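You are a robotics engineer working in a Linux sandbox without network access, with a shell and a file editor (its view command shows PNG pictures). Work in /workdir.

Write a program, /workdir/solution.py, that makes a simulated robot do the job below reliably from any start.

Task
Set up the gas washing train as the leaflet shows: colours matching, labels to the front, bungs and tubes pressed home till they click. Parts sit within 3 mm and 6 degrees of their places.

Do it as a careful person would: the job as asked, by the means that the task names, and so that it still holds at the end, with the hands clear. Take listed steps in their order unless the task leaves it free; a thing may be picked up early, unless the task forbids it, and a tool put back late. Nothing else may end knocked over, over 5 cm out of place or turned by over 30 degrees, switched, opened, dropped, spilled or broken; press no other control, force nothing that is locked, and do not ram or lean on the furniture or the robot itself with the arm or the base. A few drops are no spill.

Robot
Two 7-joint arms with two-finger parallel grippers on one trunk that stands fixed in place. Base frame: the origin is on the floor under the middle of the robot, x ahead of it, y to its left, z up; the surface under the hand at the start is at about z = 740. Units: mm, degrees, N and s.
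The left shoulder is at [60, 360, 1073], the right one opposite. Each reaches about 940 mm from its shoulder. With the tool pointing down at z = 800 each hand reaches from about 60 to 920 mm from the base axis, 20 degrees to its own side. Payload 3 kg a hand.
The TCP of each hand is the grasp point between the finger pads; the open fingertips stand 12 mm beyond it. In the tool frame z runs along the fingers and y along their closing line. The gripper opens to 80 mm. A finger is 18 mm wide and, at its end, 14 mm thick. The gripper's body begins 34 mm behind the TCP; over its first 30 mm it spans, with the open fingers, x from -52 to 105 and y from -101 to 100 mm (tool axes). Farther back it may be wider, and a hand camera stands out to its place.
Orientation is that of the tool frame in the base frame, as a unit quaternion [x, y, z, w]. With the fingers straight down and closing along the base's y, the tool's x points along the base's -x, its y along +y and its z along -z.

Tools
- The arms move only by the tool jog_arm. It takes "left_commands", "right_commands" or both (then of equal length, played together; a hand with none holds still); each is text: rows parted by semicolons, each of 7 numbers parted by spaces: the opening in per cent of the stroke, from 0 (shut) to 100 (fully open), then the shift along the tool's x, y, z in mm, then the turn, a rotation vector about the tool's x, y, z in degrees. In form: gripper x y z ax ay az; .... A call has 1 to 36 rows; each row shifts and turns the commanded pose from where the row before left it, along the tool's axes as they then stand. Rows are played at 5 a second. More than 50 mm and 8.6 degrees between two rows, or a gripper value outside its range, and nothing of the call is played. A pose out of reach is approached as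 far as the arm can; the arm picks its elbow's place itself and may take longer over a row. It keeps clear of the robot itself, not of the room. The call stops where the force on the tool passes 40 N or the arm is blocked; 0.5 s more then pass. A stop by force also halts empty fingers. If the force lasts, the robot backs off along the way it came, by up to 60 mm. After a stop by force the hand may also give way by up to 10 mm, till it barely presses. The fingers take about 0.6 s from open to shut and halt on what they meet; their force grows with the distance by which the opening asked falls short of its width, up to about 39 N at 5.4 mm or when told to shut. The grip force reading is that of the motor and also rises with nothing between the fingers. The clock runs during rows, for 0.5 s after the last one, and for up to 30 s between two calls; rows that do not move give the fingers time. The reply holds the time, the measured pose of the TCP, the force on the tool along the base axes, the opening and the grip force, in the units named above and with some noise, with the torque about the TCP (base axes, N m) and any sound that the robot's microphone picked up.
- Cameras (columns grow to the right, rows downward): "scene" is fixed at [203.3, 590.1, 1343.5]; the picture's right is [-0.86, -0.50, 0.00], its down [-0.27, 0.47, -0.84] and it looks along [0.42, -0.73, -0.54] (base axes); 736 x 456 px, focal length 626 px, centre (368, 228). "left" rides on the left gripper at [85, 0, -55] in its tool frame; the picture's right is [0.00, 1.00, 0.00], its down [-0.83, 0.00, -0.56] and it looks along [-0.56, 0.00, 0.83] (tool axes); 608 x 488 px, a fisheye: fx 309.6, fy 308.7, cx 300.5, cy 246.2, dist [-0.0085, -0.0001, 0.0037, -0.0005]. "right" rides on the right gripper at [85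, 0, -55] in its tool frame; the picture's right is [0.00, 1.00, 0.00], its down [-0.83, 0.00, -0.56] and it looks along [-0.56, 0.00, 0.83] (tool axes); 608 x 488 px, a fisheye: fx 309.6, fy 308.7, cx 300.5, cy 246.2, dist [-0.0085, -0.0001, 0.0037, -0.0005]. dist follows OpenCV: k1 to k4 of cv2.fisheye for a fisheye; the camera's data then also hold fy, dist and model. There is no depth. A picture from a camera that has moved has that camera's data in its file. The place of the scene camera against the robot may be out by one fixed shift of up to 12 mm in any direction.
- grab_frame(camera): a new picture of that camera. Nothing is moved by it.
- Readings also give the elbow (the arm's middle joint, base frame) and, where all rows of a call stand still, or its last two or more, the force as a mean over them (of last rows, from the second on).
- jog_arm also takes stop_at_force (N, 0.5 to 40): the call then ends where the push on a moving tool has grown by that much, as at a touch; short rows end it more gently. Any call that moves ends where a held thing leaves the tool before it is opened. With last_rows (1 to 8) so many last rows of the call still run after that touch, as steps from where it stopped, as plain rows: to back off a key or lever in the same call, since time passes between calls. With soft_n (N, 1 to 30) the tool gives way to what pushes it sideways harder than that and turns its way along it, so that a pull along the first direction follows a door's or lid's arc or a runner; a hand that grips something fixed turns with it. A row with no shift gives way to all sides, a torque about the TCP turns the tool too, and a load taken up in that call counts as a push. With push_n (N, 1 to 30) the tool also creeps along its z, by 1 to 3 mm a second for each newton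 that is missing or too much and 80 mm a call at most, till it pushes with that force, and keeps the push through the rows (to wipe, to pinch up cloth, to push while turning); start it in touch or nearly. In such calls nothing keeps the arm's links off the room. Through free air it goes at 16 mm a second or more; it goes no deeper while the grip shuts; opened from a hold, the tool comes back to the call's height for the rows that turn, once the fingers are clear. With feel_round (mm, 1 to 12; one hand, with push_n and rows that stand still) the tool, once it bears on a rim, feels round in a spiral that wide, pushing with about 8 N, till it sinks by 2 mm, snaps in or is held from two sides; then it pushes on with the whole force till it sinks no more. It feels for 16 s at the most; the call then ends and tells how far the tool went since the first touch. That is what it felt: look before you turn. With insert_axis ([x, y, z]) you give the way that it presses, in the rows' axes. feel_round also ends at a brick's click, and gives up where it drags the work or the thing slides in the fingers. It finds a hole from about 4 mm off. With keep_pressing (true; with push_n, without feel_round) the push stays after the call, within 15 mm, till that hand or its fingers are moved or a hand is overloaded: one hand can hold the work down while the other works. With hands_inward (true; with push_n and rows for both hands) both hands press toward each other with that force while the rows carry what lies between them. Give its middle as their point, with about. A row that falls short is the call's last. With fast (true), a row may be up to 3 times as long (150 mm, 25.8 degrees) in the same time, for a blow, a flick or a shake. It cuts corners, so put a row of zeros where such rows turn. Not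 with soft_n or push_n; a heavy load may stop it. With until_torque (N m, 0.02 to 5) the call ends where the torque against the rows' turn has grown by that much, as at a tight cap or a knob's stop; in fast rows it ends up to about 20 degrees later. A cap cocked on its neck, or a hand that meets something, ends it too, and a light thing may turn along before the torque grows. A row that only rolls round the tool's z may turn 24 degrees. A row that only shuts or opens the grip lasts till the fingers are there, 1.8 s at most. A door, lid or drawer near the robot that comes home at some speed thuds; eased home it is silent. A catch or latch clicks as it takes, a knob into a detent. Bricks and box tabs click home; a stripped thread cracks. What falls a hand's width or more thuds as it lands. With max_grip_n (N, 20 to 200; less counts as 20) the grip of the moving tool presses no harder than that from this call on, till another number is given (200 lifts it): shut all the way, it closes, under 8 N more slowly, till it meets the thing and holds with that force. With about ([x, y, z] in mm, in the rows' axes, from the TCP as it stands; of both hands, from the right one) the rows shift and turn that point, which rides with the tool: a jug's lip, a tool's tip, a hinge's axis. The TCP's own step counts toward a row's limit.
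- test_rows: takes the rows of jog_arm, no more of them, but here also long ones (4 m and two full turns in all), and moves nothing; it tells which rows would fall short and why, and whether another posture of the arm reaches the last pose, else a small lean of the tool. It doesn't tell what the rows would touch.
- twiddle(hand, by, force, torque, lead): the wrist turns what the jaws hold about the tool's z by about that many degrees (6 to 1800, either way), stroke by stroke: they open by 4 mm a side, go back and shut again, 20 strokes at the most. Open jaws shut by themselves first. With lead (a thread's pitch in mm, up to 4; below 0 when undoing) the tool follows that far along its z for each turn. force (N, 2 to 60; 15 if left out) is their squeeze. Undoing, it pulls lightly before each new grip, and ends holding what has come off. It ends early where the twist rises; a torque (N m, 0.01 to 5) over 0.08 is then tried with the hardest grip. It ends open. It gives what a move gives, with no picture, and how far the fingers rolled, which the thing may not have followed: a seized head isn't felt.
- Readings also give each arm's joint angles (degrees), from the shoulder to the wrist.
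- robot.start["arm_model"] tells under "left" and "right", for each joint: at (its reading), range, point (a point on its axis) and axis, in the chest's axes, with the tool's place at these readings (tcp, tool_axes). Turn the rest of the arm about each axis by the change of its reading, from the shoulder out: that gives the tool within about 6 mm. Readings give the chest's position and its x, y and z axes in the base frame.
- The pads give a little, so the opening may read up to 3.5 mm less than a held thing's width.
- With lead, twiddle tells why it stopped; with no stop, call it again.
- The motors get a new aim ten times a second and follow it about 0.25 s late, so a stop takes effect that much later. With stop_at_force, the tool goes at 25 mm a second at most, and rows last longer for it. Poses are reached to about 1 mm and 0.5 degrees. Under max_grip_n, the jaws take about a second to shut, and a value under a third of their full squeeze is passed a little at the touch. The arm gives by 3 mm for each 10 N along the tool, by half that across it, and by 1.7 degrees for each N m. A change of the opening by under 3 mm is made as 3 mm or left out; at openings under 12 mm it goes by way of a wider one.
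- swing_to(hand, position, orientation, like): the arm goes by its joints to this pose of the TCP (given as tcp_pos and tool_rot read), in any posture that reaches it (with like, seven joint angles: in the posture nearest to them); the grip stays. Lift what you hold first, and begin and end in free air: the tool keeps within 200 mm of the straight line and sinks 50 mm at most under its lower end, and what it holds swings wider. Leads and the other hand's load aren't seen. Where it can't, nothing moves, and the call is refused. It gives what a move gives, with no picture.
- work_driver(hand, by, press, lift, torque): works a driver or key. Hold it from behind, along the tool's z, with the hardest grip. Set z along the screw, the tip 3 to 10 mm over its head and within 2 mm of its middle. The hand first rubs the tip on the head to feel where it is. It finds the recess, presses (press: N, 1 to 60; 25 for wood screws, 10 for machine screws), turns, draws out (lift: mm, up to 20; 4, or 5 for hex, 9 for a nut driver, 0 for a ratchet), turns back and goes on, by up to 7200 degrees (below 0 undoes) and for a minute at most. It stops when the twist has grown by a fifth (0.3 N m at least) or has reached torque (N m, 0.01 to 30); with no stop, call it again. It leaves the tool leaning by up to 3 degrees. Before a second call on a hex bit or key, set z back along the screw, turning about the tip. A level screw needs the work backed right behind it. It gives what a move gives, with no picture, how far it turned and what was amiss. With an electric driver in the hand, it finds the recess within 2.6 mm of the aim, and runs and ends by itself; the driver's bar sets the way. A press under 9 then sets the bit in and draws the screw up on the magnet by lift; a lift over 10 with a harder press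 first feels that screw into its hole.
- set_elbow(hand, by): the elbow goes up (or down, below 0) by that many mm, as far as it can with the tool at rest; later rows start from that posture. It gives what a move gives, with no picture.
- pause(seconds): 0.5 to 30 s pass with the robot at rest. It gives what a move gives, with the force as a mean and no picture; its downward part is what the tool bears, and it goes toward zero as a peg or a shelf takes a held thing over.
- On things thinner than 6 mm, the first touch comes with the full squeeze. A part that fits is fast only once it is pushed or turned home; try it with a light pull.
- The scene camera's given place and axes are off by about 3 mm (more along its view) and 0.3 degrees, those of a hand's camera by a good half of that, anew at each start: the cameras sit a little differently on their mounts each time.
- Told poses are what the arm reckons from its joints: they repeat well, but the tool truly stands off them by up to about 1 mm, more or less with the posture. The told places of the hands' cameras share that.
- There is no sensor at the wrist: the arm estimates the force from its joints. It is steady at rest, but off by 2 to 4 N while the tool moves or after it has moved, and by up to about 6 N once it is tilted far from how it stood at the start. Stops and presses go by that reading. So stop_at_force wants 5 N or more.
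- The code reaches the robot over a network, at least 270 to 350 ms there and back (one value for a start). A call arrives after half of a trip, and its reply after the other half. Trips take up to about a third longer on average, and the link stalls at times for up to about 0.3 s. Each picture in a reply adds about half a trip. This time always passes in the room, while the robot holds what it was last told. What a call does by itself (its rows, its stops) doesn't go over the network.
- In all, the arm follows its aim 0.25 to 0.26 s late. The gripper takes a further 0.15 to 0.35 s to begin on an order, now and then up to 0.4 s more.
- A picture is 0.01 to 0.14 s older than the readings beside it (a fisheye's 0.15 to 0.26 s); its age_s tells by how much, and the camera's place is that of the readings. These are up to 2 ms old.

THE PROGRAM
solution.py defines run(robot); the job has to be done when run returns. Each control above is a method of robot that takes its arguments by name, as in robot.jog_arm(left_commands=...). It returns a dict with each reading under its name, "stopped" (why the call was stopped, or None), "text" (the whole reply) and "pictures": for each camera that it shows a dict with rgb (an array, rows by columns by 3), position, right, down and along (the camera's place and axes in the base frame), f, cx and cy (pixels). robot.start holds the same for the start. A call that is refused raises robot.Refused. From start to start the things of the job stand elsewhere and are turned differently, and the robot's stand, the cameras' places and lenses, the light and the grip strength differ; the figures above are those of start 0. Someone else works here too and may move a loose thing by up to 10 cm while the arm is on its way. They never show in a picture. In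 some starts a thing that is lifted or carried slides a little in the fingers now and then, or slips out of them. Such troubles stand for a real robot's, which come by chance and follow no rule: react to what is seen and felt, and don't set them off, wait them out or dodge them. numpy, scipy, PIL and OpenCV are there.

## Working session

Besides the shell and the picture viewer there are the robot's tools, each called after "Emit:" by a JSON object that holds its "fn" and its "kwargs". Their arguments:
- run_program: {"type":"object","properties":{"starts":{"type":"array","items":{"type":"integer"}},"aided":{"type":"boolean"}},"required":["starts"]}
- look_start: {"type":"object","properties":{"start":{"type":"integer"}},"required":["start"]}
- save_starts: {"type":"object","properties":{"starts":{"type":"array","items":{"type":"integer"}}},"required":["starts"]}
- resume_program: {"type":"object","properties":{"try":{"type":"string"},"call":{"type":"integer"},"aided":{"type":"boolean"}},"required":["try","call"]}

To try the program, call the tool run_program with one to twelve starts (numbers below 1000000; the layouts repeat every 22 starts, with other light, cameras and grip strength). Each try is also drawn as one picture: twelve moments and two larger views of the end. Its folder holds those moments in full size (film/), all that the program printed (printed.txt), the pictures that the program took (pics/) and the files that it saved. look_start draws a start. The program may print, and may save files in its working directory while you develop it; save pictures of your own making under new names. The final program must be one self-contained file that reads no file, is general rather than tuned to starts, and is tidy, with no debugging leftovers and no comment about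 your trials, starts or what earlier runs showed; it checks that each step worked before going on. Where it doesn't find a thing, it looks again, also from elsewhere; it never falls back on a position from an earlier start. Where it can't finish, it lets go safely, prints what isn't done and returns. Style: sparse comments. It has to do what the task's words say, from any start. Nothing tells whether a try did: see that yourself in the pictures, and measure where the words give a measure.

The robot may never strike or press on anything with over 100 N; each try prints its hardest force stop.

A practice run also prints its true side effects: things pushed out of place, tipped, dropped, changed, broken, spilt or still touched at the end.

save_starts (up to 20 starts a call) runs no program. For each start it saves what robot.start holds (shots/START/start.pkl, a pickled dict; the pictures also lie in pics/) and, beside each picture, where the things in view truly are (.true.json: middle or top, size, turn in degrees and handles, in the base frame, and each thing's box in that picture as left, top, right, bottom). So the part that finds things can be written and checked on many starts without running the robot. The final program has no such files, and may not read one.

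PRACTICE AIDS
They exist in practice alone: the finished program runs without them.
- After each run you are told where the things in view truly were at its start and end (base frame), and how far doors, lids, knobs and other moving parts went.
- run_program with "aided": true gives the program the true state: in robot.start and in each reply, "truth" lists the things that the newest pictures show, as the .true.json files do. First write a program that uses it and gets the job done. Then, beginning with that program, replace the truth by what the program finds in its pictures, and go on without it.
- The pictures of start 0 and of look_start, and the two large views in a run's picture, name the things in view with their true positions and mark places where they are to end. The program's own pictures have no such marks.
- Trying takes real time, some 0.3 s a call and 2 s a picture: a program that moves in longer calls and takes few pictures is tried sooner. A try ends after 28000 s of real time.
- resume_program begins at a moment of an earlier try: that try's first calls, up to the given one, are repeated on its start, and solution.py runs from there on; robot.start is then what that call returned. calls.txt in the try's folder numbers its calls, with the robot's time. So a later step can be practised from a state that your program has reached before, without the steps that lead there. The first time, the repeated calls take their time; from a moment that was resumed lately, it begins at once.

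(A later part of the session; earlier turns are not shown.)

```bash
cd /workdir; export OMP_NUM_THREADS=1 OPENBLAS_NUM_THREADS=1; cp -r src dev/src_028; ./build dev/hook.py; cat dev/t12.py | head -50; cat dev/t51.py; cat dev/t41.py | head -80
```

```text
2301 solution.py
import sys,time,pickle; sys.path.insert(0,'dev')
from sv import *
class FakeArm:
    def __init__(s,st,name):
        s.name=name; s.side=1 if name=='left' else -1
        s.kinematics=Kinematics(st['arm_model'][name],frame(st['chest position'],np.array(st['chest axes']).T))
        s.pose=s.aim=frame((370,s.side*340,1050),tool_rotation(0))
def world(l):
    st=pickle.load(open(f'shots/{l}/start.pkl','rb'))
    d,poses=pickle.load(open(f'dev/cache/w{l}.pkl','rb')); b=Bench.__new__(Bench); b.__dict__=d
    parts=parts_list()
    for p,q in zip(parts,poses): p.pose=q
    arms=[FakeArm(st,h) for h in HANDS]
    return Planner(arms,b,parts)
def desc(T):
    y,t=yaw_and_tilt(T[:3,:3]); return f'{y:.0f}/{np.linalg.norm(t):.0f}'
def short(p): return (p.colour[0]+type(p).__name__[:2]) if not p.round else type(p).__name__[:3]
def do(m):
    s=f' {m.arm.name[0].upper()}{m.cost:.1f}' if m.fitting else f' <{short(m.part)} {m.arm.name[0].upper()}{m.cost:.0f} {desc(m.part.pose@m.grasp)}{' s%.0f w%.0f'%(np.degrees(np.arcsin(abs(m.grasp[2,1]))),m.width) if m.part.round else ''}>{m.goal[0,3]:.0f},{m.goal[1,3]:.0f}>'
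    if m.fitting and (m.cost>6 or isinstance(m.part,Funnel)): s+=f'[{desc(m.part.pose@m.grasp)}>{desc(m.goal@m.grasp)}]'
    m.part.pose=m.part.home(P.bench.tray) if m.fitting else m.goal; m.part.done=m.fitting; m.part.shifts+=1; m.part.fallen=isinstance(m.part,(Link,DryingTube))
    return s
if __name__=='__main__':
  for l in map(int,sys.argv[1:]):
    P=world(l); line=f'{l:2d}'; t0=time.time()
    for p in P.parts[1:]:
        for k in range(3):
            m=P.early_move(p) if not p.shifts else None
            if not m: break
            line+=do(m)
    line+=' |'
    for p in P.parts+P.parts:
        if p.done: continue
        for k in range(4):
            m=P.next_move(p)
            if m is None: break
            line+=do(m)
            if p.done: break
        if not p.done: line+=f' **{p.name}**'
    print(line,f't{time.time()-t0:.0f}',flush=True)
import sys; sys.path.insert(0,'/workdir/dev')
from again import *
def play(P,part):
    o=''; part.shifts=0
    for k in range(5):
        t=time.time(); mv=P.next_move(part) or P.make_way(part)
        if mv is None: return o+f' **none t{time.time()-t:.0f}'
        q=mv.part; o+=f" | {'' if q is part else q.name+' '}{mv.arm.name[0].upper()}{mv.cost:.0f} w{mv.width:.0f} {desc(q.pose@mv.grasp)}>{desc(mv.goal@(q.swivelled(mv.grasp[None])[0] if mv.fitting else mv.grasp))} "
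        o+=('FIT y%.0f'%bearing(mv.goal[:,0]) if mv.fitting else str((mv.goal-q.pose)[:2,3].round()) if isinstance(q,Rack) else 'l%.0f'%lean(mv.goal))+f' t{time.time()-t:.0f}'
        if mv.fitting:
            if not(isinstance(q,Link) and q.fallen): return o
            q.pose=raised(mv.goal,-36); q.fallen=False; continue
        if isinstance(q,Rack):
            for r in P.in_rack(): r.pose=mv.goal@inverse(q.pose)@r.pose
        q.pose=mv.goal; q.shifts+=1
        if isinstance(q,Bung):
            R=frame(q.pose[:3,3],pointing(q.pose[:3,2])); q.pose=upright(*R[:2,3],TABLE,bearing(R[:,2]))@q.lies[int(lean(R)>50)]
        elif isinstance(q,Tube) and q.fallen: q.pose=upright(*q.pose[:2,3],TABLE,bearing(q.pose[:,2]))@q.resting()
        q.fallen=lean(q.pose)>15 and not isinstance(q,Funnel)
    return o
if __name__=='__main__':
    for run,name in CASES+[('027_start94','yellow link tube')]:
        P,part=again(run,name,fresh=run[-2:]=='91' and len(sys.argv)>1); print(run[-3:],name[:9],play(P,part),flush=True)
import sys,time,os; sys.path.insert(0,'/workdir/dev')
from fall import *
from t12 import desc
def found(s,fresh=False):
    f=f"/workdir/dev/cache/f{s['id']}{s['name'].replace(' ','')}.pkl"
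    if fresh or not os.path.exists(f):
        P,part,vs=scene(s); solids=P.solids(None,part); part.last_seen=s['centre'] if s['drop'] is None else s['drop']
        pose,score=part.likeliest(vs,solids); p0,s0=pose,score
        if s['close'] and pose is not None: pose,score=part.refit_fallen([s['run'].view(i) for i in s['close']],solids,pose)
        part.pose=pose
        pickle.dump((dict(P.bench.__dict__),[p.pose for p in P.parts],p0,s0,score),open(f,'wb'))
    r=s['run']; S=pickle.load(open(r.dir+'/states.pkl','rb')); P=state(r.dir.split('/')[-1],min(S)); b,poses,p0,s0,score=pickle.load(open(f,'rb')); P.bench.__dict__=b; P.fixed=P.bench.solids(); P.rack=Rack(P.bench.rack)
    for p,q in zip(P.parts,poses): p.pose=q
    return P,[p for p in P.parts if p.name==s['name']][0],s0,score
if __name__=='__main__':
 for kind in sys.argv[1:]:
  for s in list(samples(kind))+[s for s in old_samples() if kind in s['name']]:
    if s['tilt']==0 and s['centre'][2] in (782,753): continue
    P,part,s0,score=found(s); t=time.time()
    if part.pose is None: print(s['id'],s['name'],'NONE'); continue
    m=MID[type(part).__name__]; o=f"{s['id']} {s['name'][:8]:8s} l{s['tilt']:<4.0f}{s0:.2f} {score:.2f} d{np.round(apply(part.pose,m)-s['centre']).astype(int).tolist()} l{lean(part.pose):<4.0f} up{part.pose[2,1]:+.0f}"
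    part.fallen=True; part.shifts=0
    for p in P.parts[:P.parts.index(part)]: p.pose=P.bench.tray@p.place; p.done=True
    for k in range(4):
        mv=P.next_move(part)
        if mv is None: o+=' **none'; break
        o+=f" | {'' if mv.part is part else mv.part.name}{mv.arm.name[0].upper()}{mv.cost:.0f} w{mv.width:.0f} {desc(mv.part.pose@mv.grasp)}>{desc(mv.goal@(mv.part.swivelled(mv.grasp[None])[0] if mv.fitting else mv.grasp))} {'FIT' if mv.fitting else 'l%.0f'%lean(mv.goal)}"
        if mv.fitting: break
        q=mv.part; q.pose=mv.goal; q.shifts+=1
        if isinstance(q,Bung):
            R=frame(q.pose[:3,3],pointing(q.pose[:3,2])); q.pose=upright(*R[:2,3],TABLE,bearing(R[:,2]))@q.lies[int(lean(R)>50)]
        q.fallen=lean(q.pose)>15 and not isinstance(q,Funnel)
    print(o,f't{time.time()-t:.0f}',flush=True)
```

Emit:
{"fn": "run_program", "kwargs": {"starts": [110,111,112,113,114,115,116,117,118,119,120]}}

```text
start 110: the program ran to its end; ended at 983 s after 470 calls; force stops 0; side effects: none; picture: runs/028_start110/film.png
truly, at the start (base frame, mm): generator bottle middle [520.0, -145.0, 782.0], turned -72.0 degrees; wash bottle middle [611.0, 217.0, 782.0], turned -13.0 degrees; trap bottle middle [497.0, -13.0, 782.0], turned -168.0 degrees; red bung middle [769.0, 159.0, 753.0], turned -75.0 degrees; blue bung middle [622.0, -329.0, 753.0], turned -177.0 degrees; yellow bung middle [740.0, -180.0, 753.0], turned -166.0 degrees; blue link tube middle [823.0, 3.0, 805.0], turned -92.0 degrees; yellow link tube middle [816.0, -165.0, 805.0], turned -92.0 degrees; thistle funnel middle [610.0, 105.0, 751.0], turned -161.0 degrees; drying tube middle [825.0, 84.0, 848.0], turned -92.0 degrees; sodium ball middle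 [649.0, 400.0, 763.0], turned -90.0 degrees; chloride ball middle [711.0, 400.0, 772.0], turned -90.0 degrees; chloride ball middle [649.0, 460.0, 772.0], turned -90.0 degrees; sodium ball middle [711.0, 460.0, 763.0], turned -90.0 degrees; peg board middle [680.0, 460.0, 751.0], turned -90.0 degrees; tubing rack middle [820.0, -61.0, 783.0], turned -92.0 degrees
truly, at the end (base frame, mm): generator bottle middle [635.0, 50.0, 788.0], turned -90.0 degrees; wash bottle middle [635.0, -39.0, 788.0], turned -90.0 degrees; trap bottle middle [636.0, -129.0, 788.0], turned -90.0 degrees; red bung middle [635.0, 50.0, 831.0], turned -89.0 degrees; blue bung middle [635.0, -39.0, 831.0], turned -90.0 degrees; yellow bung middle [636.0, -129.0, 831.0], turned -90.0 degrees; blue link tube middle [635.0, 0.0, 823.0], turned -90.0 degrees; yellow link tube middle [635.0, -90.0, 823.0], turned -90.0 degrees; thistle funnel middle [635.0, 50.0, 844.0], turned 3.0 degrees; drying tube middle [636.0, -140.0, 866.0], turned -120.0 degrees; sodium ball middle [649.0, 400.0, 763.0], turned -90.0 degrees; chloride ball middle [649.0, 460.0, 772.0], turned -90.0 degrees; chloride ball middle [711.0, 400.0, 772.0], turned -90.0 degrees; sodium ball middle [649.0, 520.0, 763.0], turned -90.0 degrees; peg board middle [680.0, 460.0, 751.0], turned -90.0 degrees; sodium ball middle [711.0, 460.0, 763.0], turned -90.0 degrees
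the blue bung slid in the fingers: looking again.

start 111: the program ran to its end; ended at 899 s after 421 calls; force stops 0; side effects: none; picture: runs/028_start111/film.png
truly, at the start (base frame, mm): generator bottle middle [867.0, -29.0, 782.0], turned 123.0 degrees; wash bottle middle [566.0, 236.0, 782.0], turned -50.0 degrees; trap bottle middle [544.0, 57.0, 782.0], turned -120.0 degrees; red bung middle [577.0, 152.0, 753.0], turned -57.0 degrees; blue bung middle [597.0, -188.0, 753.0], turned 21.0 degrees; yellow bung middle [707.0, -135.0, 753.0], turned -150.0 degrees; blue link tube middle [785.0, 75.0, 805.0], turned -90.0 degrees; yellow link tube middle [785.0, -94.0, 805.0], turned -90.0 degrees; thistle funnel middle [728.0, 61.0, 749.0], turned -9.0 degrees; drying tube middle [785.0, 155.0, 848.0], turned -90.0 degrees; sodium ball middle [649.0, 450.0, 763.0], turned -90.0 degrees; chloride ball middle [711.0, 450.0, 772.0], turned -90.0 degrees; chloride ball middle [649.0, 510.0, 772.0], turned -90.0 degrees; sodium ball middle [711.0, 510.0, 763.0], turned -90.0 degrees; peg board middle [680.0, 510.0, 751.0], turned -90.0 degrees; sodium ball middle [649.0, 570.0, 763.0], turned -90.0 degrees
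truly, at the end (base frame, mm): generator bottle middle [636.0, 101.0, 788.0], turned -90.0 degrees; wash bottle middle [635.0, 11.0, 788.0], turned -90.0 degrees; trap bottle middle [636.0, -79.0, 788.0], turned -90.0 degrees; red bung middle [636.0, 101.0, 831.0], turned -90.0 degrees; blue bung middle [635.0, 11.0, 831.0], turned -90.0 degrees; yellow bung middle [636.0, -79.0, 831.0], turned -90.0 degrees; blue link tube middle [635.0, 50.0, 823.0], turned -90.0 degrees; yellow link tube middle [636.0, -40.0, 823.0], turned -90.0 degrees; thistle funnel middle [636.0, 101.0, 844.0], turned -30.0 degrees; drying tube middle [636.0, -90.0, 866.0], turned -60.0 degrees; sodium ball middle [649.0, 450.0, 763.0], turned -90.0 degrees; chloride ball middle [649.0, 510.0, 772.0], turned -90.0 degrees; chloride ball middle [711.0, 450.0, 772.0], turned -90.0 degrees

start 112: the program ran to its end; ended at 1250 s after 585 calls; force stops 0; side effects: none; picture: runs/028_start112/film.png
truly, at the start (base frame, mm): generator bottle middle [631.0, -322.0, 782.0], turned -86.0 degrees; wash bottle middle [590.0, 190.0, 782.0], turned 116.0 degrees; trap bottle middle [486.0, 261.0, 782.0], turned 113.0 degrees; red bung middle [758.0, 284.0, 753.0], turned -32.0 degrees; blue bung middle [820.0, -174.0, 753.0], turned 6.0 degrees; yellow bung middle [658.0, -168.0, 753.0], turned 157.0 degrees; blue link tube middle [873.0, 128.0, 805.0], turned -82.0 degrees; yellow link tube middle [895.0, -39.0, 805.0], turned -82.0 degrees; thistle funnel middle [642.0, 12.0, 766.0], turned -42.0 degrees; drying tube middle [862.0, 208.0, 848.0], turned -82.0 degrees; sodium ball middle [699.0, 500.0, 763.0], turned -90.0 degrees; chloride ball middle [761.0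, 500.0, 772.0], turned -90.0 degrees
truly, at the end (base frame, mm): generator bottle middle [686.0, 150.0, 788.0], turned -90.0 degrees; wash bottle middle [686.0, 60.0, 788.0], turned -90.0 degrees; trap bottle middle [686.0, -29.0, 788.0], turned -90.0 degrees; red bung middle [686.0, 150.0, 831.0], turned -89.0 degrees; blue bung middle [686.0, 60.0, 831.0], turned -90.0 degrees; yellow bung middle [686.0, -29.0, 831.0], turned -90.0 degrees; blue link tube middle [685.0, 100.0, 823.0], turned -90.0 degrees; yellow link tube middle [686.0, 10.0, 823.0], turned -90.0 degrees; thistle funnel middle [686.0, 150.0, 844.0], turned -152.0 degrees; drying tube middle [686.0, -40.0, 866.0], turned -120.0 degrees
the red bottle slid in the fingers: looking again.
the red bung slipped out: looking again.
the thistle funnel slipped out: looking again.

start 113: the program ran to its end; ended at 811 s after 386 calls; force stops 0; side effects: none; picture: runs/028_start113/film.png
truly, at the start (base frame, mm): generator bottle middle [802.0, -154.0, 782.0], turned -66.0 degrees; wash bottle middle [709.0, 352.0, 782.0], turned -75.0 degrees; trap bottle middle [510.0, 96.0, 782.0], turned -46.0 degrees; red bung middle [664.0, 267.0, 753.0], turned -64.0 degrees; blue bung middle [601.0, -263.0, 753.0], turned 68.0 degrees; yellow bung middle [643.0, -152.0, 753.0], turned -58.0 degrees; blue link tube middle [807.0, 197.0, 805.0], turned -88.0 degrees; yellow link tube middle [814.0, 29.0, 805.0], turned -88.0 degrees; thistle funnel middle [563.0, -63.0, 749.0], turned 0.0 degrees; drying tube middle [803.0, 278.0, 848.0], turned -88.0 degrees; tubing rack middle [810.0, 133.0, 783.0], turned -88.0 degrees; sodium ball middle [649.0, 500.0, 763.0], turned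 -90.0 degrees; chloride ball middle [711.0, 500.0, 772.0], turned -90.0 degrees; chloride ball middle [649.0, 560.0, 772.0], turned -90.0 degrees; sodium ball middle [711.0, 560.0, 763.0], turned -90.0 degrees; peg board middle [680.0, 560.0, 751.0], turned -90.0 degrees
truly, at the end (base frame, mm): generator bottle middle [635.0, 151.0, 788.0], turned -90.0 degrees; wash bottle middle [635.0, 61.0, 788.0], turned -90.0 degrees; trap bottle middle [636.0, -30.0, 788.0], turned -90.0 degrees; red bung middle [635.0, 151.0, 831.0], turned -90.0 degrees; blue bung middle [635.0, 61.0, 831.0], turned -90.0 degrees; yellow bung middle [636.0, -30.0, 831.0], turned -89.0 degrees; blue link tube middle [635.0, 100.0, 823.0], turned -90.0 degrees; yellow link tube middle [635.0, 10.0, 823.0], turned -90.0 degrees; thistle funnel middle [635.0, 151.0, 844.0], turned -76.0 degrees; drying tube middle [636.0, -41.0, 866.0], turned 0.0 degrees; sodium ball middle [649.0, 500.0, 763.0], turned -90.0 degrees; chloride ball middle [649.0, 560.0, 772.0], turned -90.0 degrees

start 114: the program ran to its end; ended at 1024 s after 466 calls; force stops 0; side effects: none; picture: runs/028_start114/film.png
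truly, at the start (base frame, mm): generator bottle middle [476.0, 31.0, 782.0], turned 80.0 degrees; wash bottle middle [659.0, 314.0, 782.0], turned 18.0 degrees; trap bottle middle [677.0, 97.0, 782.0], turned 28.0 degrees; red bung middle [671.0, 218.0, 753.0], turned -105.0 degrees; blue bung middle [617.0, -273.0, 753.0], turned -132.0 degrees; yellow bung middle [537.0, -158.0, 753.0], turned -146.0 degrees; blue link tube middle [787.0, 61.0, 805.0], turned -94.0 degrees; yellow link tube middle [774.0, -107.0, 805.0], turned -94.0 degrees; thistle funnel middle [696.0, -88.0, 749.0], turned -8.0 degrees; drying tube middle [792.0, 142.0, 848.0], turned -94.0 degrees; chloride ball middle [661.0, 450.0, 772.0], turned -90.0 degrees; sodium ball middle [599.0, 450.0, 763.0], turned -90.0 degrees; chloride ball middle [599.0, 510.0, 772.0], turned -90.0 degrees; thumb nut middle [760.0, 446.0, 755.0], turned 90.0 degrees; sodium ball middle [661.0, 510.0, 763.0], turned -90.0 degrees; peg board middle [630.0, 510.0, 751.0], turned -90.0 degrees
truly, at the end (base frame, mm): generator bottle middle [586.0, 101.0, 788.0], turned -90.0 degrees; wash bottle middle [586.0, 11.0, 788.0], turned -90.0 degrees; trap bottle middle [586.0, -79.0, 788.0], turned -90.0 degrees; red bung middle [586.0, 101.0, 831.0], turned -90.0 degrees; blue bung middle [586.0, 11.0, 831.0], turned -90.0 degrees; yellow bung middle [586.0, -79.0, 831.0], turned -90.0 degrees; blue link tube middle [585.0, 50.0, 823.0], turned -90.0 degrees; yellow link tube middle [586.0, -40.0, 823.0], turned -90.0 degrees; thistle funnel middle [586.0, 101.0, 844.0], turned -14.0 degrees; drying tube middle [586.0, -90.0, 866.0], turned -30.0 degrees; sodium ball middle [599.0, 450.0, 763.0], turned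 -90.0 degrees; chloride ball middle [599.0, 510.0, 772.0], turned -90.0 degrees; chloride ball middle [661.0, 450.0, 772.0], turned -90.0 degrees; peg board middle [630.0, 510.0, 751.0], turned -90.0 degrees; sodium ball middle [599.0, 570.0, 763.0], turned -90.0 degrees; sodium ball middle [661.0, 510.0, 763.0], turned -90.0 degrees
the red bottle isn't where it was: looking again.

start 115: the program ran to its end; ended at 910 s after 436 calls; force stops 0; side effects: none; picture: runs/028_start115/film.png
truly, at the start (base frame, mm): generator bottle middle [846.0, -272.0, 782.0], turned 155.0 degrees; wash bottle middle [541.0, 144.0, 782.0], turned -171.0 degrees; trap bottle middle [594.0, -69.0, 782.0], turned -14.0 degrees; red bung middle [646.0, 201.0, 753.0], turned -142.0 degrees; blue bung middle [609.0, -254.0, 753.0], turned -169.0 degrees; yellow bung middle [765.0, -147.0, 753.0], turned 60.0 degrees; blue link tube middle [868.0, 92.0, 805.0], turned -79.0 degrees; yellow link tube middle [901.0, -74.0, 805.0], turned -79.0 degrees; thistle funnel middle [732.0, 151.0, 749.0], turned 38.0 degrees; drying tube middle [852.0, 171.0, 848.0], turned -79.0 degrees; sodium ball middle [699.0, 450.0, 763.0], turned -90.0 degrees; chloride ball middle [761.0, 450.0, 772.0], turned -90.0 degrees; tubing rack middle [880.0, 28.0, 783.0], turned -79.0 degrees; chloride ball middle [699.0, 510.0, 772.0], turned -90.0 degrees; sodium ball middle [761.0, 510.0, 763.0], turned -90.0 degrees; peg board middle [730.0, 510.0, 751.0], turned -90.0 degrees
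truly, at the end (base frame, mm): generator bottle middle [685.0, 100.0, 788.0], turned -90.0 degrees; wash bottle middle [685.0, 10.0, 788.0], turned -90.0 degrees; trap bottle middle [686.0, -80.0, 788.0], turned -90.0 degrees; red bung middle [685.0, 100.0, 831.0], turned -90.0 degrees; blue bung middle [685.0, 10.0, 831.0], turned -90.0 degrees; yellow bung middle [686.0, -80.0, 831.0], turned -90.0 degrees; blue link tube middle [685.0, 49.0, 823.0], turned -90.0 degrees; yellow link tube middle [685.0, -41.0, 823.0], turned -90.0 degrees; thistle funnel middle [685.0, 100.0, 844.0], turned 29.0 degrees; drying tube middle [686.0, -91.0, 866.0], turned -120.0 degrees; sodium ball middle [699.0, 450.0, 763.0], turned -90.0 degrees; chloride ball middle [699.0, 510.0, 772.0], turned -90.0 degrees

start 116: the program ran to its end; ended at 1143 s after 523 calls; force stops 0; side effects: none; picture: runs/028_start116/film.png
truly, at the start (base frame, mm): generator bottle middle [521.0, -24.0, 782.0], turned -44.0 degrees; wash bottle middle [813.0, 269.0, 782.0], turned 31.0 degrees; trap bottle middle [583.0, 321.0, 782.0], turned -3.0 degrees; red bung middle [677.0, 242.0, 753.0], turned -37.0 degrees; blue bung middle [586.0, -264.0, 753.0], turned 65.0 degrees; yellow bung middle [596.0, -138.0, 753.0], turned -112.0 degrees; blue link tube middle [845.0, 105.0, 805.0], turned -101.0 degrees; yellow link tube middle [814.0, -61.0, 805.0], turned -101.0 degrees; thistle funnel middle [690.0, 142.0, 764.0], turned 32.0 degrees; drying tube middle [860.0, 184.0, 848.0], turned -101.0 degrees; sodium ball middle [649.0, 500.0, 763.0], turned -90.0 degrees; chloride ball middle [711.0, 500.0, 772.0], turned -90.0 degrees; chloride ball middle [649.0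, 560.0, 772.0], turned -90.0 degrees; sodium ball middle [711.0, 560.0, 763.0], turned -90.0 degrees; peg board middle [680.0, 560.0, 751.0], turned -90.0 degrees; thumb nut middle [810.0, 496.0, 755.0], turned 90.0 degrees
truly, at the end (base frame, mm): generator bottle middle [634.0, 150.0, 788.0], turned -90.0 degrees; wash bottle middle [635.0, 60.0, 788.0], turned -89.0 degrees; trap bottle middle [635.0, -30.0, 788.0], turned -90.0 degrees; red bung middle [634.0, 150.0, 831.0], turned -89.0 degrees; blue bung middle [635.0, 60.0, 831.0], turned -89.0 degrees; yellow bung middle [635.0, -30.0, 831.0], turned -89.0 degrees; blue link tube middle [635.0, 99.0, 823.0], turned -89.0 degrees; yellow link tube middle [635.0, 9.0, 823.0], turned -90.0 degrees; thistle funnel middle [634.0, 150.0, 844.0], turned -103.0 degrees; drying tube middle [636.0, -41.0, 866.0], turned 60.0 degrees; sodium ball middle [649.0, 500.0, 763.0], turned -90.0 degrees; chloride ball middle [649.0, 560.0, 772.0], turned -90.0 degrees
the thistle funnel slipped out: looking again.
the blue bottle slid in the fingers: looking again.

start 117: the program ran to its end; ended at 1338 s after 623 calls; force stops 0; side effects: none; picture: runs/028_start117/film.png
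truly, at the start (base frame, mm): generator bottle middle [540.0, -425.0, 782.0], turned 148.0 degrees; wash bottle middle [770.0, 235.0, 782.0], turned -173.0 degrees; trap bottle middle [633.0, 323.0, 782.0], turned 151.0 degrees; red bung middle [562.0, 219.0, 753.0], turned 72.0 degrees; blue bung middle [609.0, -273.0, 753.0], turned 40.0 degrees; yellow bung middle [515.0, -148.0, 753.0], turned 35.0 degrees; blue link tube middle [735.0, 75.0, 805.0], turned -90.0 degrees; yellow link tube middle [735.0, -94.0, 805.0], turned -90.0 degrees; thistle funnel middle [744.0, -238.0, 749.0], turned 168.0 degrees; drying tube middle [735.0, 155.0, 848.0], turned -90.0 degrees; tubing rack middle [735.0, 10.0, 783.0], turned -90.0 degrees; chloride ball middle [661.0, 450.0, 772.0], turned -90.0 degrees; sodium ball middle [599.0, 450.0, 763.0], turned -90.0 degrees
truly, at the end (base frame, mm): generator bottle middle [586.0, 101.0, 788.0], turned -90.0 degrees; wash bottle middle [586.0, 10.0, 788.0], turned -90.0 degrees; trap bottle middle [586.0, -79.0, 788.0], turned -90.0 degrees; red bung middle [586.0, 101.0, 831.0], turned -91.0 degrees; blue bung middle [586.0, 10.0, 831.0], turned -90.0 degrees; yellow bung middle [586.0, -79.0, 831.0], turned -91.0 degrees; blue link tube middle [585.0, 50.0, 823.0], turned -90.0 degrees; yellow link tube middle [586.0, -40.0, 823.0], turned -90.0 degrees; thistle funnel middle [586.0, 101.0, 844.0], turned -13.0 degrees; drying tube middle [736.0, 154.0, 848.0], turned -90.0 degrees; sodium ball middle [599.0, 450.0, 763.0], turned -90.0 degrees; chloride ball middle [599.0, 510.0, 772.0], turned -90.0 degrees; chloride ball middle [661.0, 450.0, 772.0], turned -90.0 degrees; peg board middle [630.0, 510.0, 751.0],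 turned -90.0 degrees; sodium ball middle [599.0, 570.0, 763.0], turned -90.0 degrees; sodium ball middle [661.0, 510.0, 763.0], turned -90.0 degrees
the red bung slipped out: looking again.
the red bung isn't where it was: looking again.
the drying tube isn't where it was: looking again.
The drying tube isn't in place.

start 118: the program ran to its end; ended at 1087 s after 487 calls; force stops 0; side effects: none; picture: runs/028_start118/film.png
truly, at the start (base frame, mm): generator bottle middle [820.0, 4.0, 782.0], turned 136.0 degrees; wash bottle middle [824.0, 278.0, 782.0], turned 148.0 degrees; trap bottle middle [436.0, 230.0, 782.0], turned 70.0 degrees; red bung middle [633.0, 181.0, 753.0], turned 100.0 degrees; blue bung middle [570.0, -187.0, 753.0], turned 25.0 degrees; yellow bung middle [686.0, -206.0, 753.0], turned -150.0 degrees; blue link tube middle [735.0, 75.0, 805.0], turned -90.0 degrees; yellow link tube middle [735.0, -94.0, 805.0], turned -90.0 degrees; thistle funnel middle [661.0, -37.0, 749.0], turned -8.0 degrees; drying tube middle [735.0, 155.0, 848.0], turned -90.0 degrees; tubing rack middle [735.0, 10.0, 783.0], turned -90.0 degrees; sodium ball middle [599.0, 450.0, 763.0], turned -90.0 degrees; chloride ball middle [661.0, 450.0, 772.0], turned -90.0 degrees; chloride ball middle [599.0, 510.0, 772.0], turned -90.0 degrees; sodium ball middle [661.0, 510.0, 763.0], turned -90.0 degrees; thumb nut middle [760.0, 446.0, 755.0], turned 90.0 degrees
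truly, at the end (base frame, mm): generator bottle middle [586.0, 101.0, 788.0], turned -90.0 degrees; wash bottle middle [586.0, 11.0, 788.0], turned -90.0 degrees; trap bottle middle [585.0, -79.0, 788.0], turned -90.0 degrees; red bung middle [586.0, 101.0, 831.0], turned -91.0 degrees; blue bung middle [586.0, 11.0, 831.0], turned -90.0 degrees; yellow bung middle [585.0, -79.0, 831.0], turned -89.0 degrees; blue link tube middle [585.0, 50.0, 823.0], turned -90.0 degrees; yellow link tube middle [585.0, -40.0, 823.0], turned -91.0 degrees; thistle funnel middle [586.0, 101.0, 844.0], turned -12.0 degrees; drying tube middle [585.0, -90.0, 866.0], turned -105.0 degrees; sodium ball middle [599.0, 450.0, 763.0], turned -90.0 degrees; chloride ball middle [599.0, 510.0, 772.0], turned -90.0 degrees; chloride ball middle [661.0, 450.0, 772.0], turned -90.0 degrees; peg board middle [630.0, 510.0, 751.0], turned -90.0 degrees; sodium ball middle [599.0, 570.0, 763.0], turned -90.0 degrees; sodium ball middle [661.0, 510.0, 763.0], turned -90.0 degrees
the blue bung isn't where it was: looking again.

start 119: the program ran to its end; ended at 981 s after 464 calls; force stops 0; side effects: none; picture: runs/028_start119/film.png
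truly, at the start (base frame, mm): generator bottle middle [764.0, -318.0, 782.0], turned -149.0 degrees; wash bottle middle [561.0, 413.0, 782.0], turned 54.0 degrees; trap bottle middle [609.0, 179.0, 782.0], turned 17.0 degrees; red bung middle [774.0, 229.0, 753.0], turned -104.0 degrees; blue bung middle [631.0, -265.0, 753.0], turned -168.0 degrees; yellow bung middle [718.0, -123.0, 753.0], turned 85.0 degrees; blue link tube middle [886.0, 165.0, 805.0], turned -95.0 degrees; yellow link tube middle [869.0, -4.0, 805.0], turned -95.0 degrees; thistle funnel middle [778.0, 100.0, 749.0], turned -13.0 degrees; drying tube middle [893.0, 245.0, 848.0], turned -95.0 degrees; sodium ball middle [699.0, 500.0, 763.0], turned -90.0 degrees; chloride ball middle [761.0, 500.0, 772.0], turned -90.0 degrees; chloride ball middle [699.0, 560.0, 772.0], turned -90.0 degrees; sodium ball middle [761.0, 560.0, 763.0], turned -90.0 degrees; peg board middle [730.0, 560.0, 751.0], turned -90.0 degrees; thumb nut middle [860.0, 496.0, 755.0], turned 90.0 degrees
truly, at the end (base frame, mm): generator bottle middle [686.0, 150.0, 788.0], turned -90.0 degrees; wash bottle middle [685.0, 60.0, 788.0], turned -90.0 degrees; trap bottle middle [686.0, -30.0, 788.0], turned -90.0 degrees; red bung middle [686.0, 150.0, 831.0], turned -90.0 degrees; blue bung middle [685.0, 60.0, 831.0], turned -90.0 degrees; yellow bung middle [686.0, -30.0, 831.0], turned -90.0 degrees; blue link tube middle [685.0, 100.0, 823.0], turned -90.0 degrees; yellow link tube middle [685.0, 9.0, 823.0], turned -89.0 degrees; thistle funnel middle [686.0, 150.0, 844.0], turned 46.0 degrees; drying tube middle [686.0, -41.0, 866.0], turned -150.0 degrees

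start 120: the program ran to its end; ended at 889 s after 433 calls; force stops 0; side effects: none; picture: runs/028_start120/film.png
truly, at the start (base frame, mm): generator bottle middle [762.0, -320.0, 782.0], turned 74.0 degrees; wash bottle middle [737.0, 243.0, 782.0], turned -130.0 degrees; trap bottle middle [649.0, 301.0, 782.0], turned -71.0 degrees; red bung middle [632.0, 209.0, 753.0], turned -40.0 degrees; blue bung middle [601.0, -287.0, 753.0], turned -38.0 degrees; yellow bung middle [567.0, -190.0, 753.0], turned -78.0 degrees; blue link tube middle [786.0, 34.0, 805.0], turned -99.0 degrees; yellow link tube middle [761.0, -133.0, 805.0], turned -99.0 degrees; thistle funnel middle [660.0, -38.0, 749.0], turned 158.0 degrees; drying tube middle [798.0, 114.0, 848.0], turned -99.0 degrees; sodium ball middle [599.0, 450.0, 763.0], turned -90.0 degrees; chloride ball middle [661.0, 450.0, 772.0], turned -90.0 degrees; tubing rack middle [776.0, -29.0, 783.0], turned -99.0 degrees; chloride ball middle [599.0, 510.0, 772.0], turned -90.0 degrees; sodium ball middle [661.0, 510.0, 763.0], turned -90.0 degrees; thumb nut middle [760.0, 446.0, 755.0], turned 90.0 degrees
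truly, at the end (base frame, mm): generator bottle middle [586.0, 100.0, 788.0], turned -90.0 degrees; wash bottle middle [586.0, 10.0, 788.0], turned -90.0 degrees; trap bottle middle [585.0, -80.0, 788.0], turned -91.0 degrees; red bung middle [586.0, 100.0, 831.0], turned -90.0 degrees; blue bung middle [586.0, 10.0, 831.0], turned -90.0 degrees; yellow bung middle [585.0, -80.0, 831.0], turned -91.0 degrees; blue link tube middle [585.0, 49.0, 823.0], turned -90.0 degrees; yellow link tube middle [586.0, -40.0, 823.0], turned -90.0 degrees; thistle funnel middle [586.0, 100.0, 844.0], turned -14.0 degrees; drying tube middle [585.0, -91.0, 866.0], turned -121.0 degrees; sodium ball middle [599.0, 450.0, 763.0], turned -90.0 degrees; chloride ball middle [599.0, 510.0, 772.0], turned -90.0 degrees; chloride ball middle [661.0, 450.0, 772.0], turned -90.0 degrees; peg board middle [630.0, 510.0, 751.0], turned -90.0 degrees; sodium ball middle [599.0, 570.0, 763.0], turned -90.0 degrees; sodium ball middle [661.0, 510.0, 763.0], turned -90.0 degrees
```

```bash
cd /workdir; W=900 ./ov 028; grep -n "^#" runs/028_start117/log.txt | tail -22 | cut -c1-220; cat /tmp/t52.txt | tail -n +13
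```

```text
== 028_start110 |36 rbo 0 |59 bbo 1 |85 ybo 0 |112 rbu 0 PT |147 bbu !168-the-fingers |217 bbu 9 2 PT |263 ybu 1 PT |296 bli 1 1 PT |338 yli 2 1 PT |381 fun> 0 |401 fun 2 PT |434 dry 2 PT

== 028_start111 |36 fun> 0 |56 rbo> 0 |82 rbo 0 |106 bbo 13 0 |134 ybo 0 |158 rbu 2 PT |193 bbu 1 PT |229 ybu 1 PT |262 bli 29 2 PT |305 yli 1 1 PT |351 fun 3 PT |386 dry 1 PT

== 028_start112 |36 rbo> !50-the-fingers |92 rbo> 7 |108 rbo 0 |135 fun> -3 |154 bbo 0 |184 ybo 13 -0 |212 rbu !230-slipped-out |267 rbu 1 PT |300 bbu 1 PT |334 ybu 1 PT |372 bli 0 1 PT |417 yli 1 1 PT |461 fun !475-slipped-out |513 fun 2 PT |549 dry 2 PT

== 028_start113 |36 rbo 1 |59 bbo 0 |83 ybo 15 1 |111 rbu 1 PT |147 bbu 2 PT |187 ybu 1 PT |219 bli 0 1 PT |264 yli 2 2 PT |309 fun 3 3 PT |345 dry 2 PT

== 028_start114 |36 fun> 0 |56 rbo !63-it-was |100 rbo 14 0 |131 bbo 0 |158 ybo> 0 |179 ybo -0 |203 rbu 1 PT |237 bbu 1 PT |271 ybu 1 PT |304 bli 2 1 PT |347 yli 1 1 PT |388 fun 2 PT |429 dry 0 PT

== 028_start115 |36 fun> 0 |53 rbo> 0 |76 rbo 0 |100 bbo 0 |126 ybo 0 |152 rbu 1 PT |188 bbu 0 PT |226 ybu 0 PT |267 bli -0 1 PT |313 yli 1 1 PT |358 fun 6 6 PT |399 dry 1 PT

== 028_start116 |36 fun> !48-slipped-out |83 fun> 2 |100 rbo 1 |123 bbo> -0 |145 bbo !158-the-fingers |200 bbo 0 |224 ybo 0 |248 rbu 1 PT |280 bbu 1 PT |319 ybu 2 PT |361 bli 26 2 PT |404 yli 1 1 PT |450 fun 1 PT |485 dry 1 PT

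== 028_start117 |36 rbo 1 |64 bbo 0 |91 ybo 14 -0 |120 rbu !139-slipped-out |180 rbu !185-it-was |224 rbu 1 PT |258 bbu 1 PT |292 ybu 1 PT |337 bli 2 1 PT |381 yli 2 1 PT |423 fun 2 PT |463 dry !468-it-was |572 tubing>

== 028_start118 |36 fun> -0 |56 rbo> 0 |79 rbo 0 |103 bbo 14 1 |136 ybo 0 |164 rbu 1 PT |203 bbu !213-it-was |250 bbu 1 PT |292 ybu 1 PT |327 bli 1 1 PT |371 yli 1 1 PT |413 fun 1 PT |452 dry 1 PT

== 028_start119 |36 fun> 0 |58 rbo 12 4 |86 bbo> 0 |106 bbo 0 |132 ybo> 0 |151 ybo -0 |176 rbu 14 1 PT |222 bbu 1 PT |258 ybu 1 PT |299 bli -0 1 PT |345 yli -0 1 PT |392 fun 2 PT |429 dry 1 PT

== 028_start120 |36 fun> -1 |52 rbo 0 |83 bbo -0 |109 ybo 14 0 |135 rbu 1 PT |167 bbu 11 1 PT |211 ybu 1 PT |241 bli 1 1 PT |284 yli 1 1 PT |326 fun 2 PT |363 dry 30 30 30 30 2 PT

515:#431 refit thistle funnel 3 [743.8 -238.0 750.1 y-84.8 l85.0] 0.50 0.92 
533:#448 held thistle funnel 2 [0.1, -0.2, 0.2, 0.2, 2.2, 1.0] tip [4.0, 1.2, -3.5] 0.61
534:#448 home thistle funnel [585.4 100.0 844.0 y-90.2 l0.0] vs tray [0.5, -0.0]
537:#450 held thistle funnel 1 [0.2, -0.1, -0.1, 0.2, -0.8, 0.3] tip [-1.3, -0.0, 1.3] 0.53
538:#450 held thistle funnel 1 [0.2, -0.0, 0.2, 0.1, -0.8, 0.1] tip [-1.1, -0.0, 1.5] 0.49
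539:#450 home thistle funnel [585.0 100.2 844.0 y-90.2 l0.0] vs tray [0.0, 0.2]
543:#453 lower 2.00
552:#461 press True 908.30 ['snap']
555:#463 === MOVE drying tube left fit 0.00 tool [734.6 155.5 885.0 y-120.3 l180.0] to [585.0 -92.0 903.0 y-120.2 l180.0] cpu254
561:#468 refit drying tube 2 [734.6 155.5 826.0 y-90.3 l0.0] 0.00 0.00 
562:#468 !!! TROUBLE the drying tube isn't where it was
600:#505 likeliest drying tube [103, 116] [880.1 -16.2 755.4 y88.7 l81.1] 0.58 usual [735.9 168.8 826.0 y-93.0 l0.0] 
601:#505 search rboD bboD yboD rbuD bbuD ybuD bliD yliD tfuD dtuF
635:#538 likeliest drying tube [117, 130] [879.9 -16.9 755.1 y88.9 l80.2] 0.62 usual [735.3 168.5 826.0 y-93.0 l0.0] 
636:#538 search rboD bboD yboD rbuD bbuD ybuD bliD yliD tfuD dtuF
671:#572 likeliest drying tube [131, 144] [880.3 -16.8 755.2 y89.2 l81.1] 0.62 usual [735.6 168.7 826.0 y-92.9 l0.0] 
672:#572 search rboD bboD yboD rbuD bbuD ybuD bliD yliD tfuD dtuF
673:#572 === MOVE tubing rack left aside 0.00 tool [728.7 26.6 822.0 y87.1 l180.0] to [735.2 6.9 822.0 y89.7 l180.0] cpu611
678:#576 refit tubing rack 2 [728.5 21.7 740.0 y-92.9 l0.0] 1.00 0.97 
683:#580 refit tubing rack 3 [728.6 21.4 740.0 y-92.8 l0.0] 1.00 0.36 
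727:#623 likeliest drying tube [148, 161] [880.0 -15.5 754.8 y88.5 l79.9] 0.62 usual [735.4 154.3 826.0 y-90.7 l0.0] 
728:#623 search rboD bboD yboD rbuD bbuD ybuD bliD yliD tfuD dtuF
69 drying t l90  | tubing rack L0 w24 -88/0>-88/0 [-3. 80.] t13 | R15 w10 -53/21>-106/17 l90 t3 | R5 w18 30/45>150/45 FIT y150 t1
70 drying t l90  | tubing rack R1 w24 86/0>86/0 [20. -1.] t10 | R10 w37 -43/7>83/7 l90 t6 | R5 w18 30/45>150/45 FIT y150 t1
71 drying t l90  | tubing rack L5 w24 101/30>101/30 [20.  4.] t11 | R10 w21 -168/11>-15/11 l90 t7 | R5 w18 -30/45>135/45 FIT y135 t1
73 drying t l90  | tubing rack L0 w24 -90/0>-90/0 [ 20. 150.] t71 | R8 w37 165/14>-150/14 l90 t9 | R5 w18 -30/45>150/45 FIT y150 t3
76 drying t l92  | R6 w33 179/11>-38/7 l90 t29 | R5 w18 0/45>150/45 FIT y150 t4
78 drying t l90  | tubing rack R0 w24 80/0>80/0 [ -39. -216.] t2191 | L19 w10 -167/14>-75/14 l90 t73 | L8 w18 -30/39>-120/51 FIT y-120 t5
65 drying t l96  **none t151
```

```bash
cd /workdir; grep -n "^#" runs/028_start117/log.txt | grep -E "refit (blue link|yellow link|thistle|drying|red bung)|MOVE|TROUBLE|likeliest red" | cut -c1-170 | sed -n 4,40p; grep -E "STOP|stopped" runs/028_start117/log.txt | cut -c1-200 | grep -v "force on the tool changed" | head
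```

```text
145:#120 === MOVE red bung left fit 2.08 tool [562.6 219.0 768.0 y57.9 l180.0] to [584.9 100.4 846.0 y-105.2 l180.0] cpu86
151:#125 refit red bung 2 [562.1 219.3 766.0 y72.3 l0.0] 0.90 0.95 
156:#129 refit red bung 3 [562.2 219.3 766.0 y72.6 l0.0] 0.84 0.97 
167:#139 !!! TROUBLE the red bung slipped out
209:#180 likeliest red bung [35, 48] [382.2 121.7 766.0 y-6.5 l0.0] 1.00 usual [382.5 122.5 766.0 y-118.8 l0.0] 
211:#180 === MOVE red bung right fit 1.47 tool [382.5 122.5 768.0 y151.2 l180.0] to [584.9 100.4 846.0 y179.8 l180.0] cpu127
217:#185 refit red bung 2 [382.5 122.5 766.0 y-64.8 l0.0] 0.00 0.00 
218:#185 !!! TROUBLE the red bung isn't where it was
258:#224 likeliest red bung [51, 64] [452.0 60.9 766.0 y6.1 l0.0] 1.10 usual [452.3 60.8 766.0 y-120.3 l0.0] 
260:#224 === MOVE red bung right fit 1.67 tool [452.3 60.8 768.0 y179.7 l180.0] to [584.9 100.4 846.0 y-150.2 l180.0] cpu161
266:#229 refit red bung 2 [451.4 60.6 766.0 y-120.0 l0.0] 0.92 1.00 
271:#233 refit red bung 3 [451.4 60.8 766.0 y-119.6 l0.0] 0.88 0.97 
302:#258 === MOVE blue bung right fit 1.48 tool [607.9 -273.3 768.0 y-50.5 l180.0] to [585.2 10.5 846.0 y179.8 l180.0] cpu178
344:#292 === MOVE yellow bung left fit 1.87 tool [513.7 -148.9 768.0 y6.9 l180.0] to [585.2 -79.8 846.0 y-120.2 l180.0] cpu201
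397:#337 === MOVE blue link tube right fit 0.55 tool [734.6 74.9 858.0 y-89.2 l170.0] to [584.5 49.8 876.0 y-90.0 l170.0] cpu213
405:#344 refit blue link tube 2 [735.1 73.7 856.0 y-90.0 l0.0] 0.50 0.88 
410:#348 refit blue link tube 3 [735.4 73.8 856.0 y-90.5 l0.0] 0.47 0.75 
452:#381 === MOVE yellow link tube right fit 0.00 tool [735.0 -94.8 858.0 y-90.4 l180.0] to [585.5 -40.2 876.0 y-90.0 l180.0] cpu222
457:#385 refit yellow link tube 2 [735.2 -94.5 856.0 y-90.2 l0.0] 0.67 0.86 
462:#389 refit yellow link tube 3 [735.1 -94.3 856.0 y-90.3 l0.0] 0.58 0.62 
505:#423 === MOVE thistle funnel right fit 1.50 tool [749.6 -302.2 757.0 y95.6 l138.0] to [587.0 99.0 907.5 y-30.2 l137.0] cpu240
510:#427 refit thistle funnel 2 [743.8 -238.0 750.1 y-84.8 l85.0] 0.56 1.00 
515:#431 refit thistle funnel 3 [743.8 -238.0 750.1 y-84.8 l85.0] 0.50 0.92 
555:#463 === MOVE drying tube left fit 0.00 tool [734.6 155.5 885.0 y-120.3 l180.0] to [585.0 -92.0 903.0 y-120.2 l180.0] cpu254
561:#468 refit drying tube 2 [734.6 155.5 826.0 y-90.3 l0.0] 0.00 0.00 
562:#468 !!! TROUBLE the drying tube isn't where it was
673:#572 === MOVE tubing rack left aside 0.00 tool [728.7 26.6 822.0 y87.1 l180.0] to [735.2 6.9 822.0 y89.7 l180.0] cpu611
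117 t248.1 jog l push=10 feel=4 p[585.0, -79.1, 802.7] w49.9 F[0.4, -0.6, 1.4] q[36, 44, 5, 94, -5, 42, 44] stopped in row 5 (left hand): it sank and bears again, or is held from two sides; the comman
138 t305.3 jog l  p[366.0, 114.4, 797.7] w0.0 F[2.9, 0.6, 1.6] q[76, 15, -30, 155, 32, 14, 83] stopped in row 4 (left hand): the held thing left the tool; the commanded pose is now the measured one 
```

View /workdir/runs/028_start117/film.png

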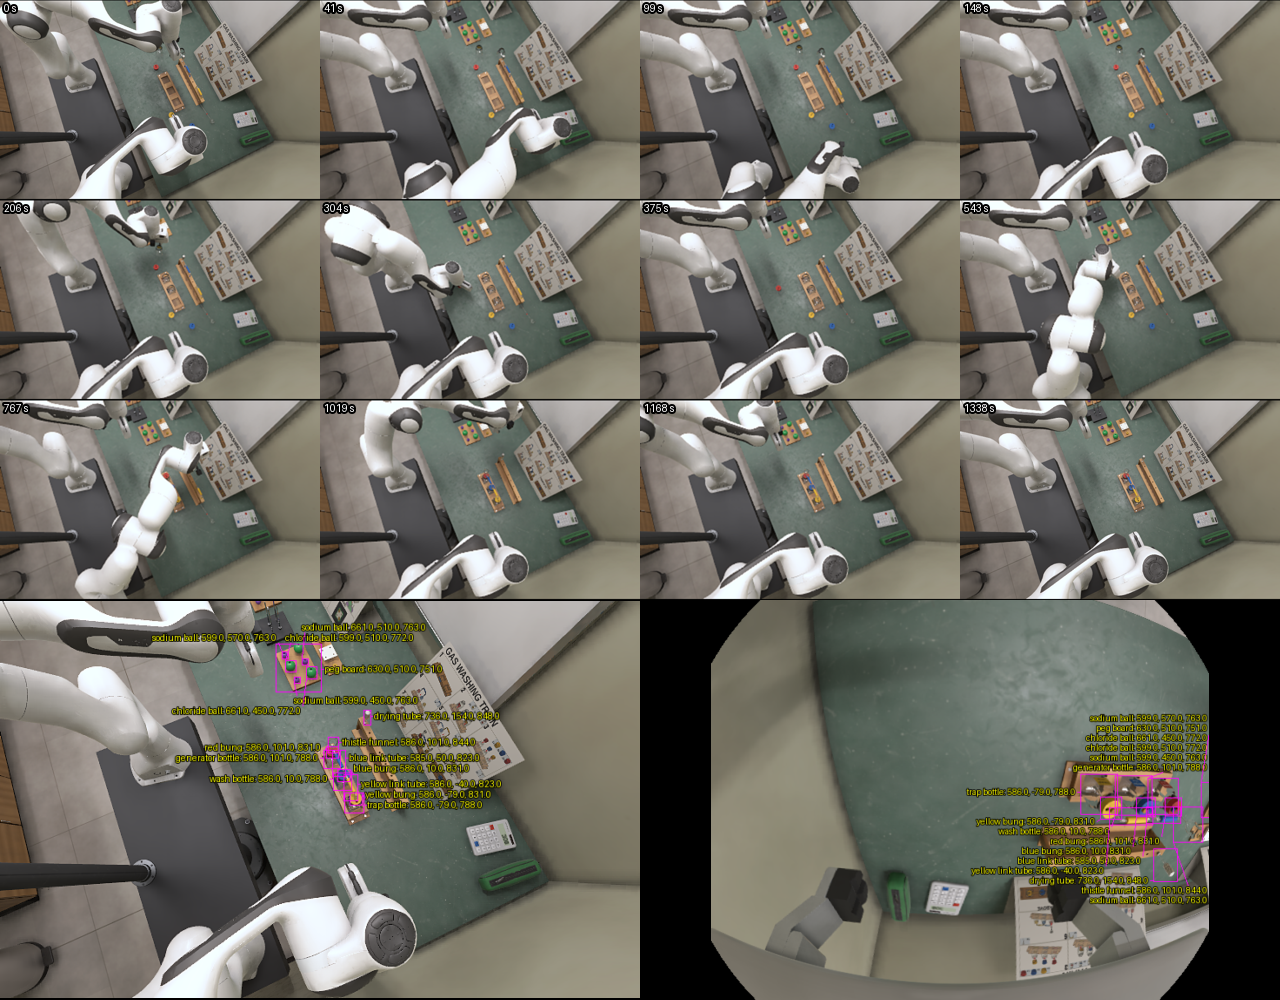

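```bash
cd /workdir; ./lg 028_start117 389 400 130;  echo ...; ./lg 028_start117 423 446 130
```

```text
#389 refit yellow link tube 3 [735.1 -94.3 856.0 y-90.3 l0.0] 0.58 0.62 
390 jog r stop=9 p[735.4,-94.5,858.2] w28.5 F[1.0,1.2,0.6]  
391 jog r  p[735.4,-94.6,858.3] w10.5 F[1.1,1.2,0.6]  
392 jog r stop=14 p[734.6,-94.8,950.8] w10.5 F[0.2,0.3,0.2]  
393 jog r  p[646.3,-51.6,967.4] w10.5 F[-0.1,0.7,-0.7]  
394 jog r  p[623.6,-40.9,971.9] w10.5 F[0.3,-0.3,0.5]  
396 jog r  p[547.0,-40.3,984.9] w10.5 F[1.1,1.0,0.0]  
397 jog r  p[547.4,-39.8,972.5] w10.5 F[1.2,0.1,0.7]  
#398 held yellow link tube 2 [0.1,-0.1,-0.3,-0.2,0.5,0.1] tip [1.0,0.4,-0.6] 0.57
#398 home yellow link tube [585.3 -40.9 874.0 y-90.3 l0.0] vs tray [0.9,-0.4]
399 jog r  p[575.2,-47.3,966.5] w10.5 F[-1.1,-0.3,0.8]  
#400 held yellow link tube 1 [0.2,-0.0,-0.3,-0.4,0.2,-0.2] tip [0.5,0.6,-0.4] 0.69
#400 held yellow link tube 1 [0.2,-0.0,-0.3,-0.0,-0.5,0.0] tip [-0.7,0.0,0.1] 0.67
#400 home yellow link tube [585.1 -41.1 874.0 y-90.2 l0.0] vs tray [0.7,-0.6]
...
423 jog r  p[585.1,-41.5,954.4] w0.0 F[-0.2,-0.5,-0.4]  
#423 === MOVE thistle funnel right fit 1.50 tool [749.6 -302.2 757.0 y95.6 l138.0] to [587.0 99.0 907.5 y-30.2 l137.0] cpu240
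424 jog r  p[706.5,-258.3,824.5] w80.0 F[-0.4,2.2,0.1]  
426 jog r  p[782.6,-251.7,825.0] w80.0 F[-2.1,2.3,1.1]  
#427 refit thistle funnel 2 [743.8 -238.0 750.1 y-84.8 l85.0] 0.56 1.00 
428 jog r  p[782.8,-251.9,825.0] w47.1 F[-2.1,2.1,1.1]  
429 jog r  p[751.1,-317.5,825.0] w47.1 F[-1.0,2.8,-1.0]  
430 jog r stop=12 p[750.5,-316.8,775.5] w47.1 F[-0.5,2.6,0.7]  
#431 refit thistle funnel 3 [743.8 -238.0 750.1 y-84.8 l85.0] 0.50 0.92 
432 jog r stop=9 p[749.5,-300.6,757.7] w47.1 F[-0.1,2.4,-0.4]  
433 jog r  p[749.5,-300.8,757.4] w29.1 F[-0.3,2.4,-0.5]  
434 jog r stop=14 p[749.3,-300.8,787.3] w29.1 F[-1.1,2.4,-0.2]  
435 jog r  p[728.8,-258.8,815.1] w28.8 F[0.7,1.9,-0.2]  
436 jog r  p[707.8,-217.9,842.8] w28.8 F[-0.2,1.1,0.7]  
437 jog r  p[687.6,-175.3,870.5] w28.8 F[-0.1,1.6,-0.3]  
438 jog r  p[666.5,-133.7,898.0] w28.8 F[-1.8,0.8,-2.7]  
439 jog r  p[645.7,-91.3,925.7] w28.8 F[0.7,1.3,-1.9]  
440 jog r  p[625.4,-49.6,953.5] w28.8 F[1.9,-0.4,0.3]  
441 swi r  p[625.2,-49.3,953.5] w28.8 F[-0.5,1.0,0.2]  
442 jog r  p[604.5,-6.7,981.5] w28.8 F[-0.2,1.5,-1.9]  
443 jog r  p[584.2,34.3,1009.0] w28.8 F[0.5,-0.7,-1.9]  
444 jog r  p[569.0,65.1,1029.2] w28.8 F[0.5,-1.3,-1.6]  
446 jog r  p[535.5,128.8,1028.6] w28.8 F[2.0,-0.1,-1.2]  
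```

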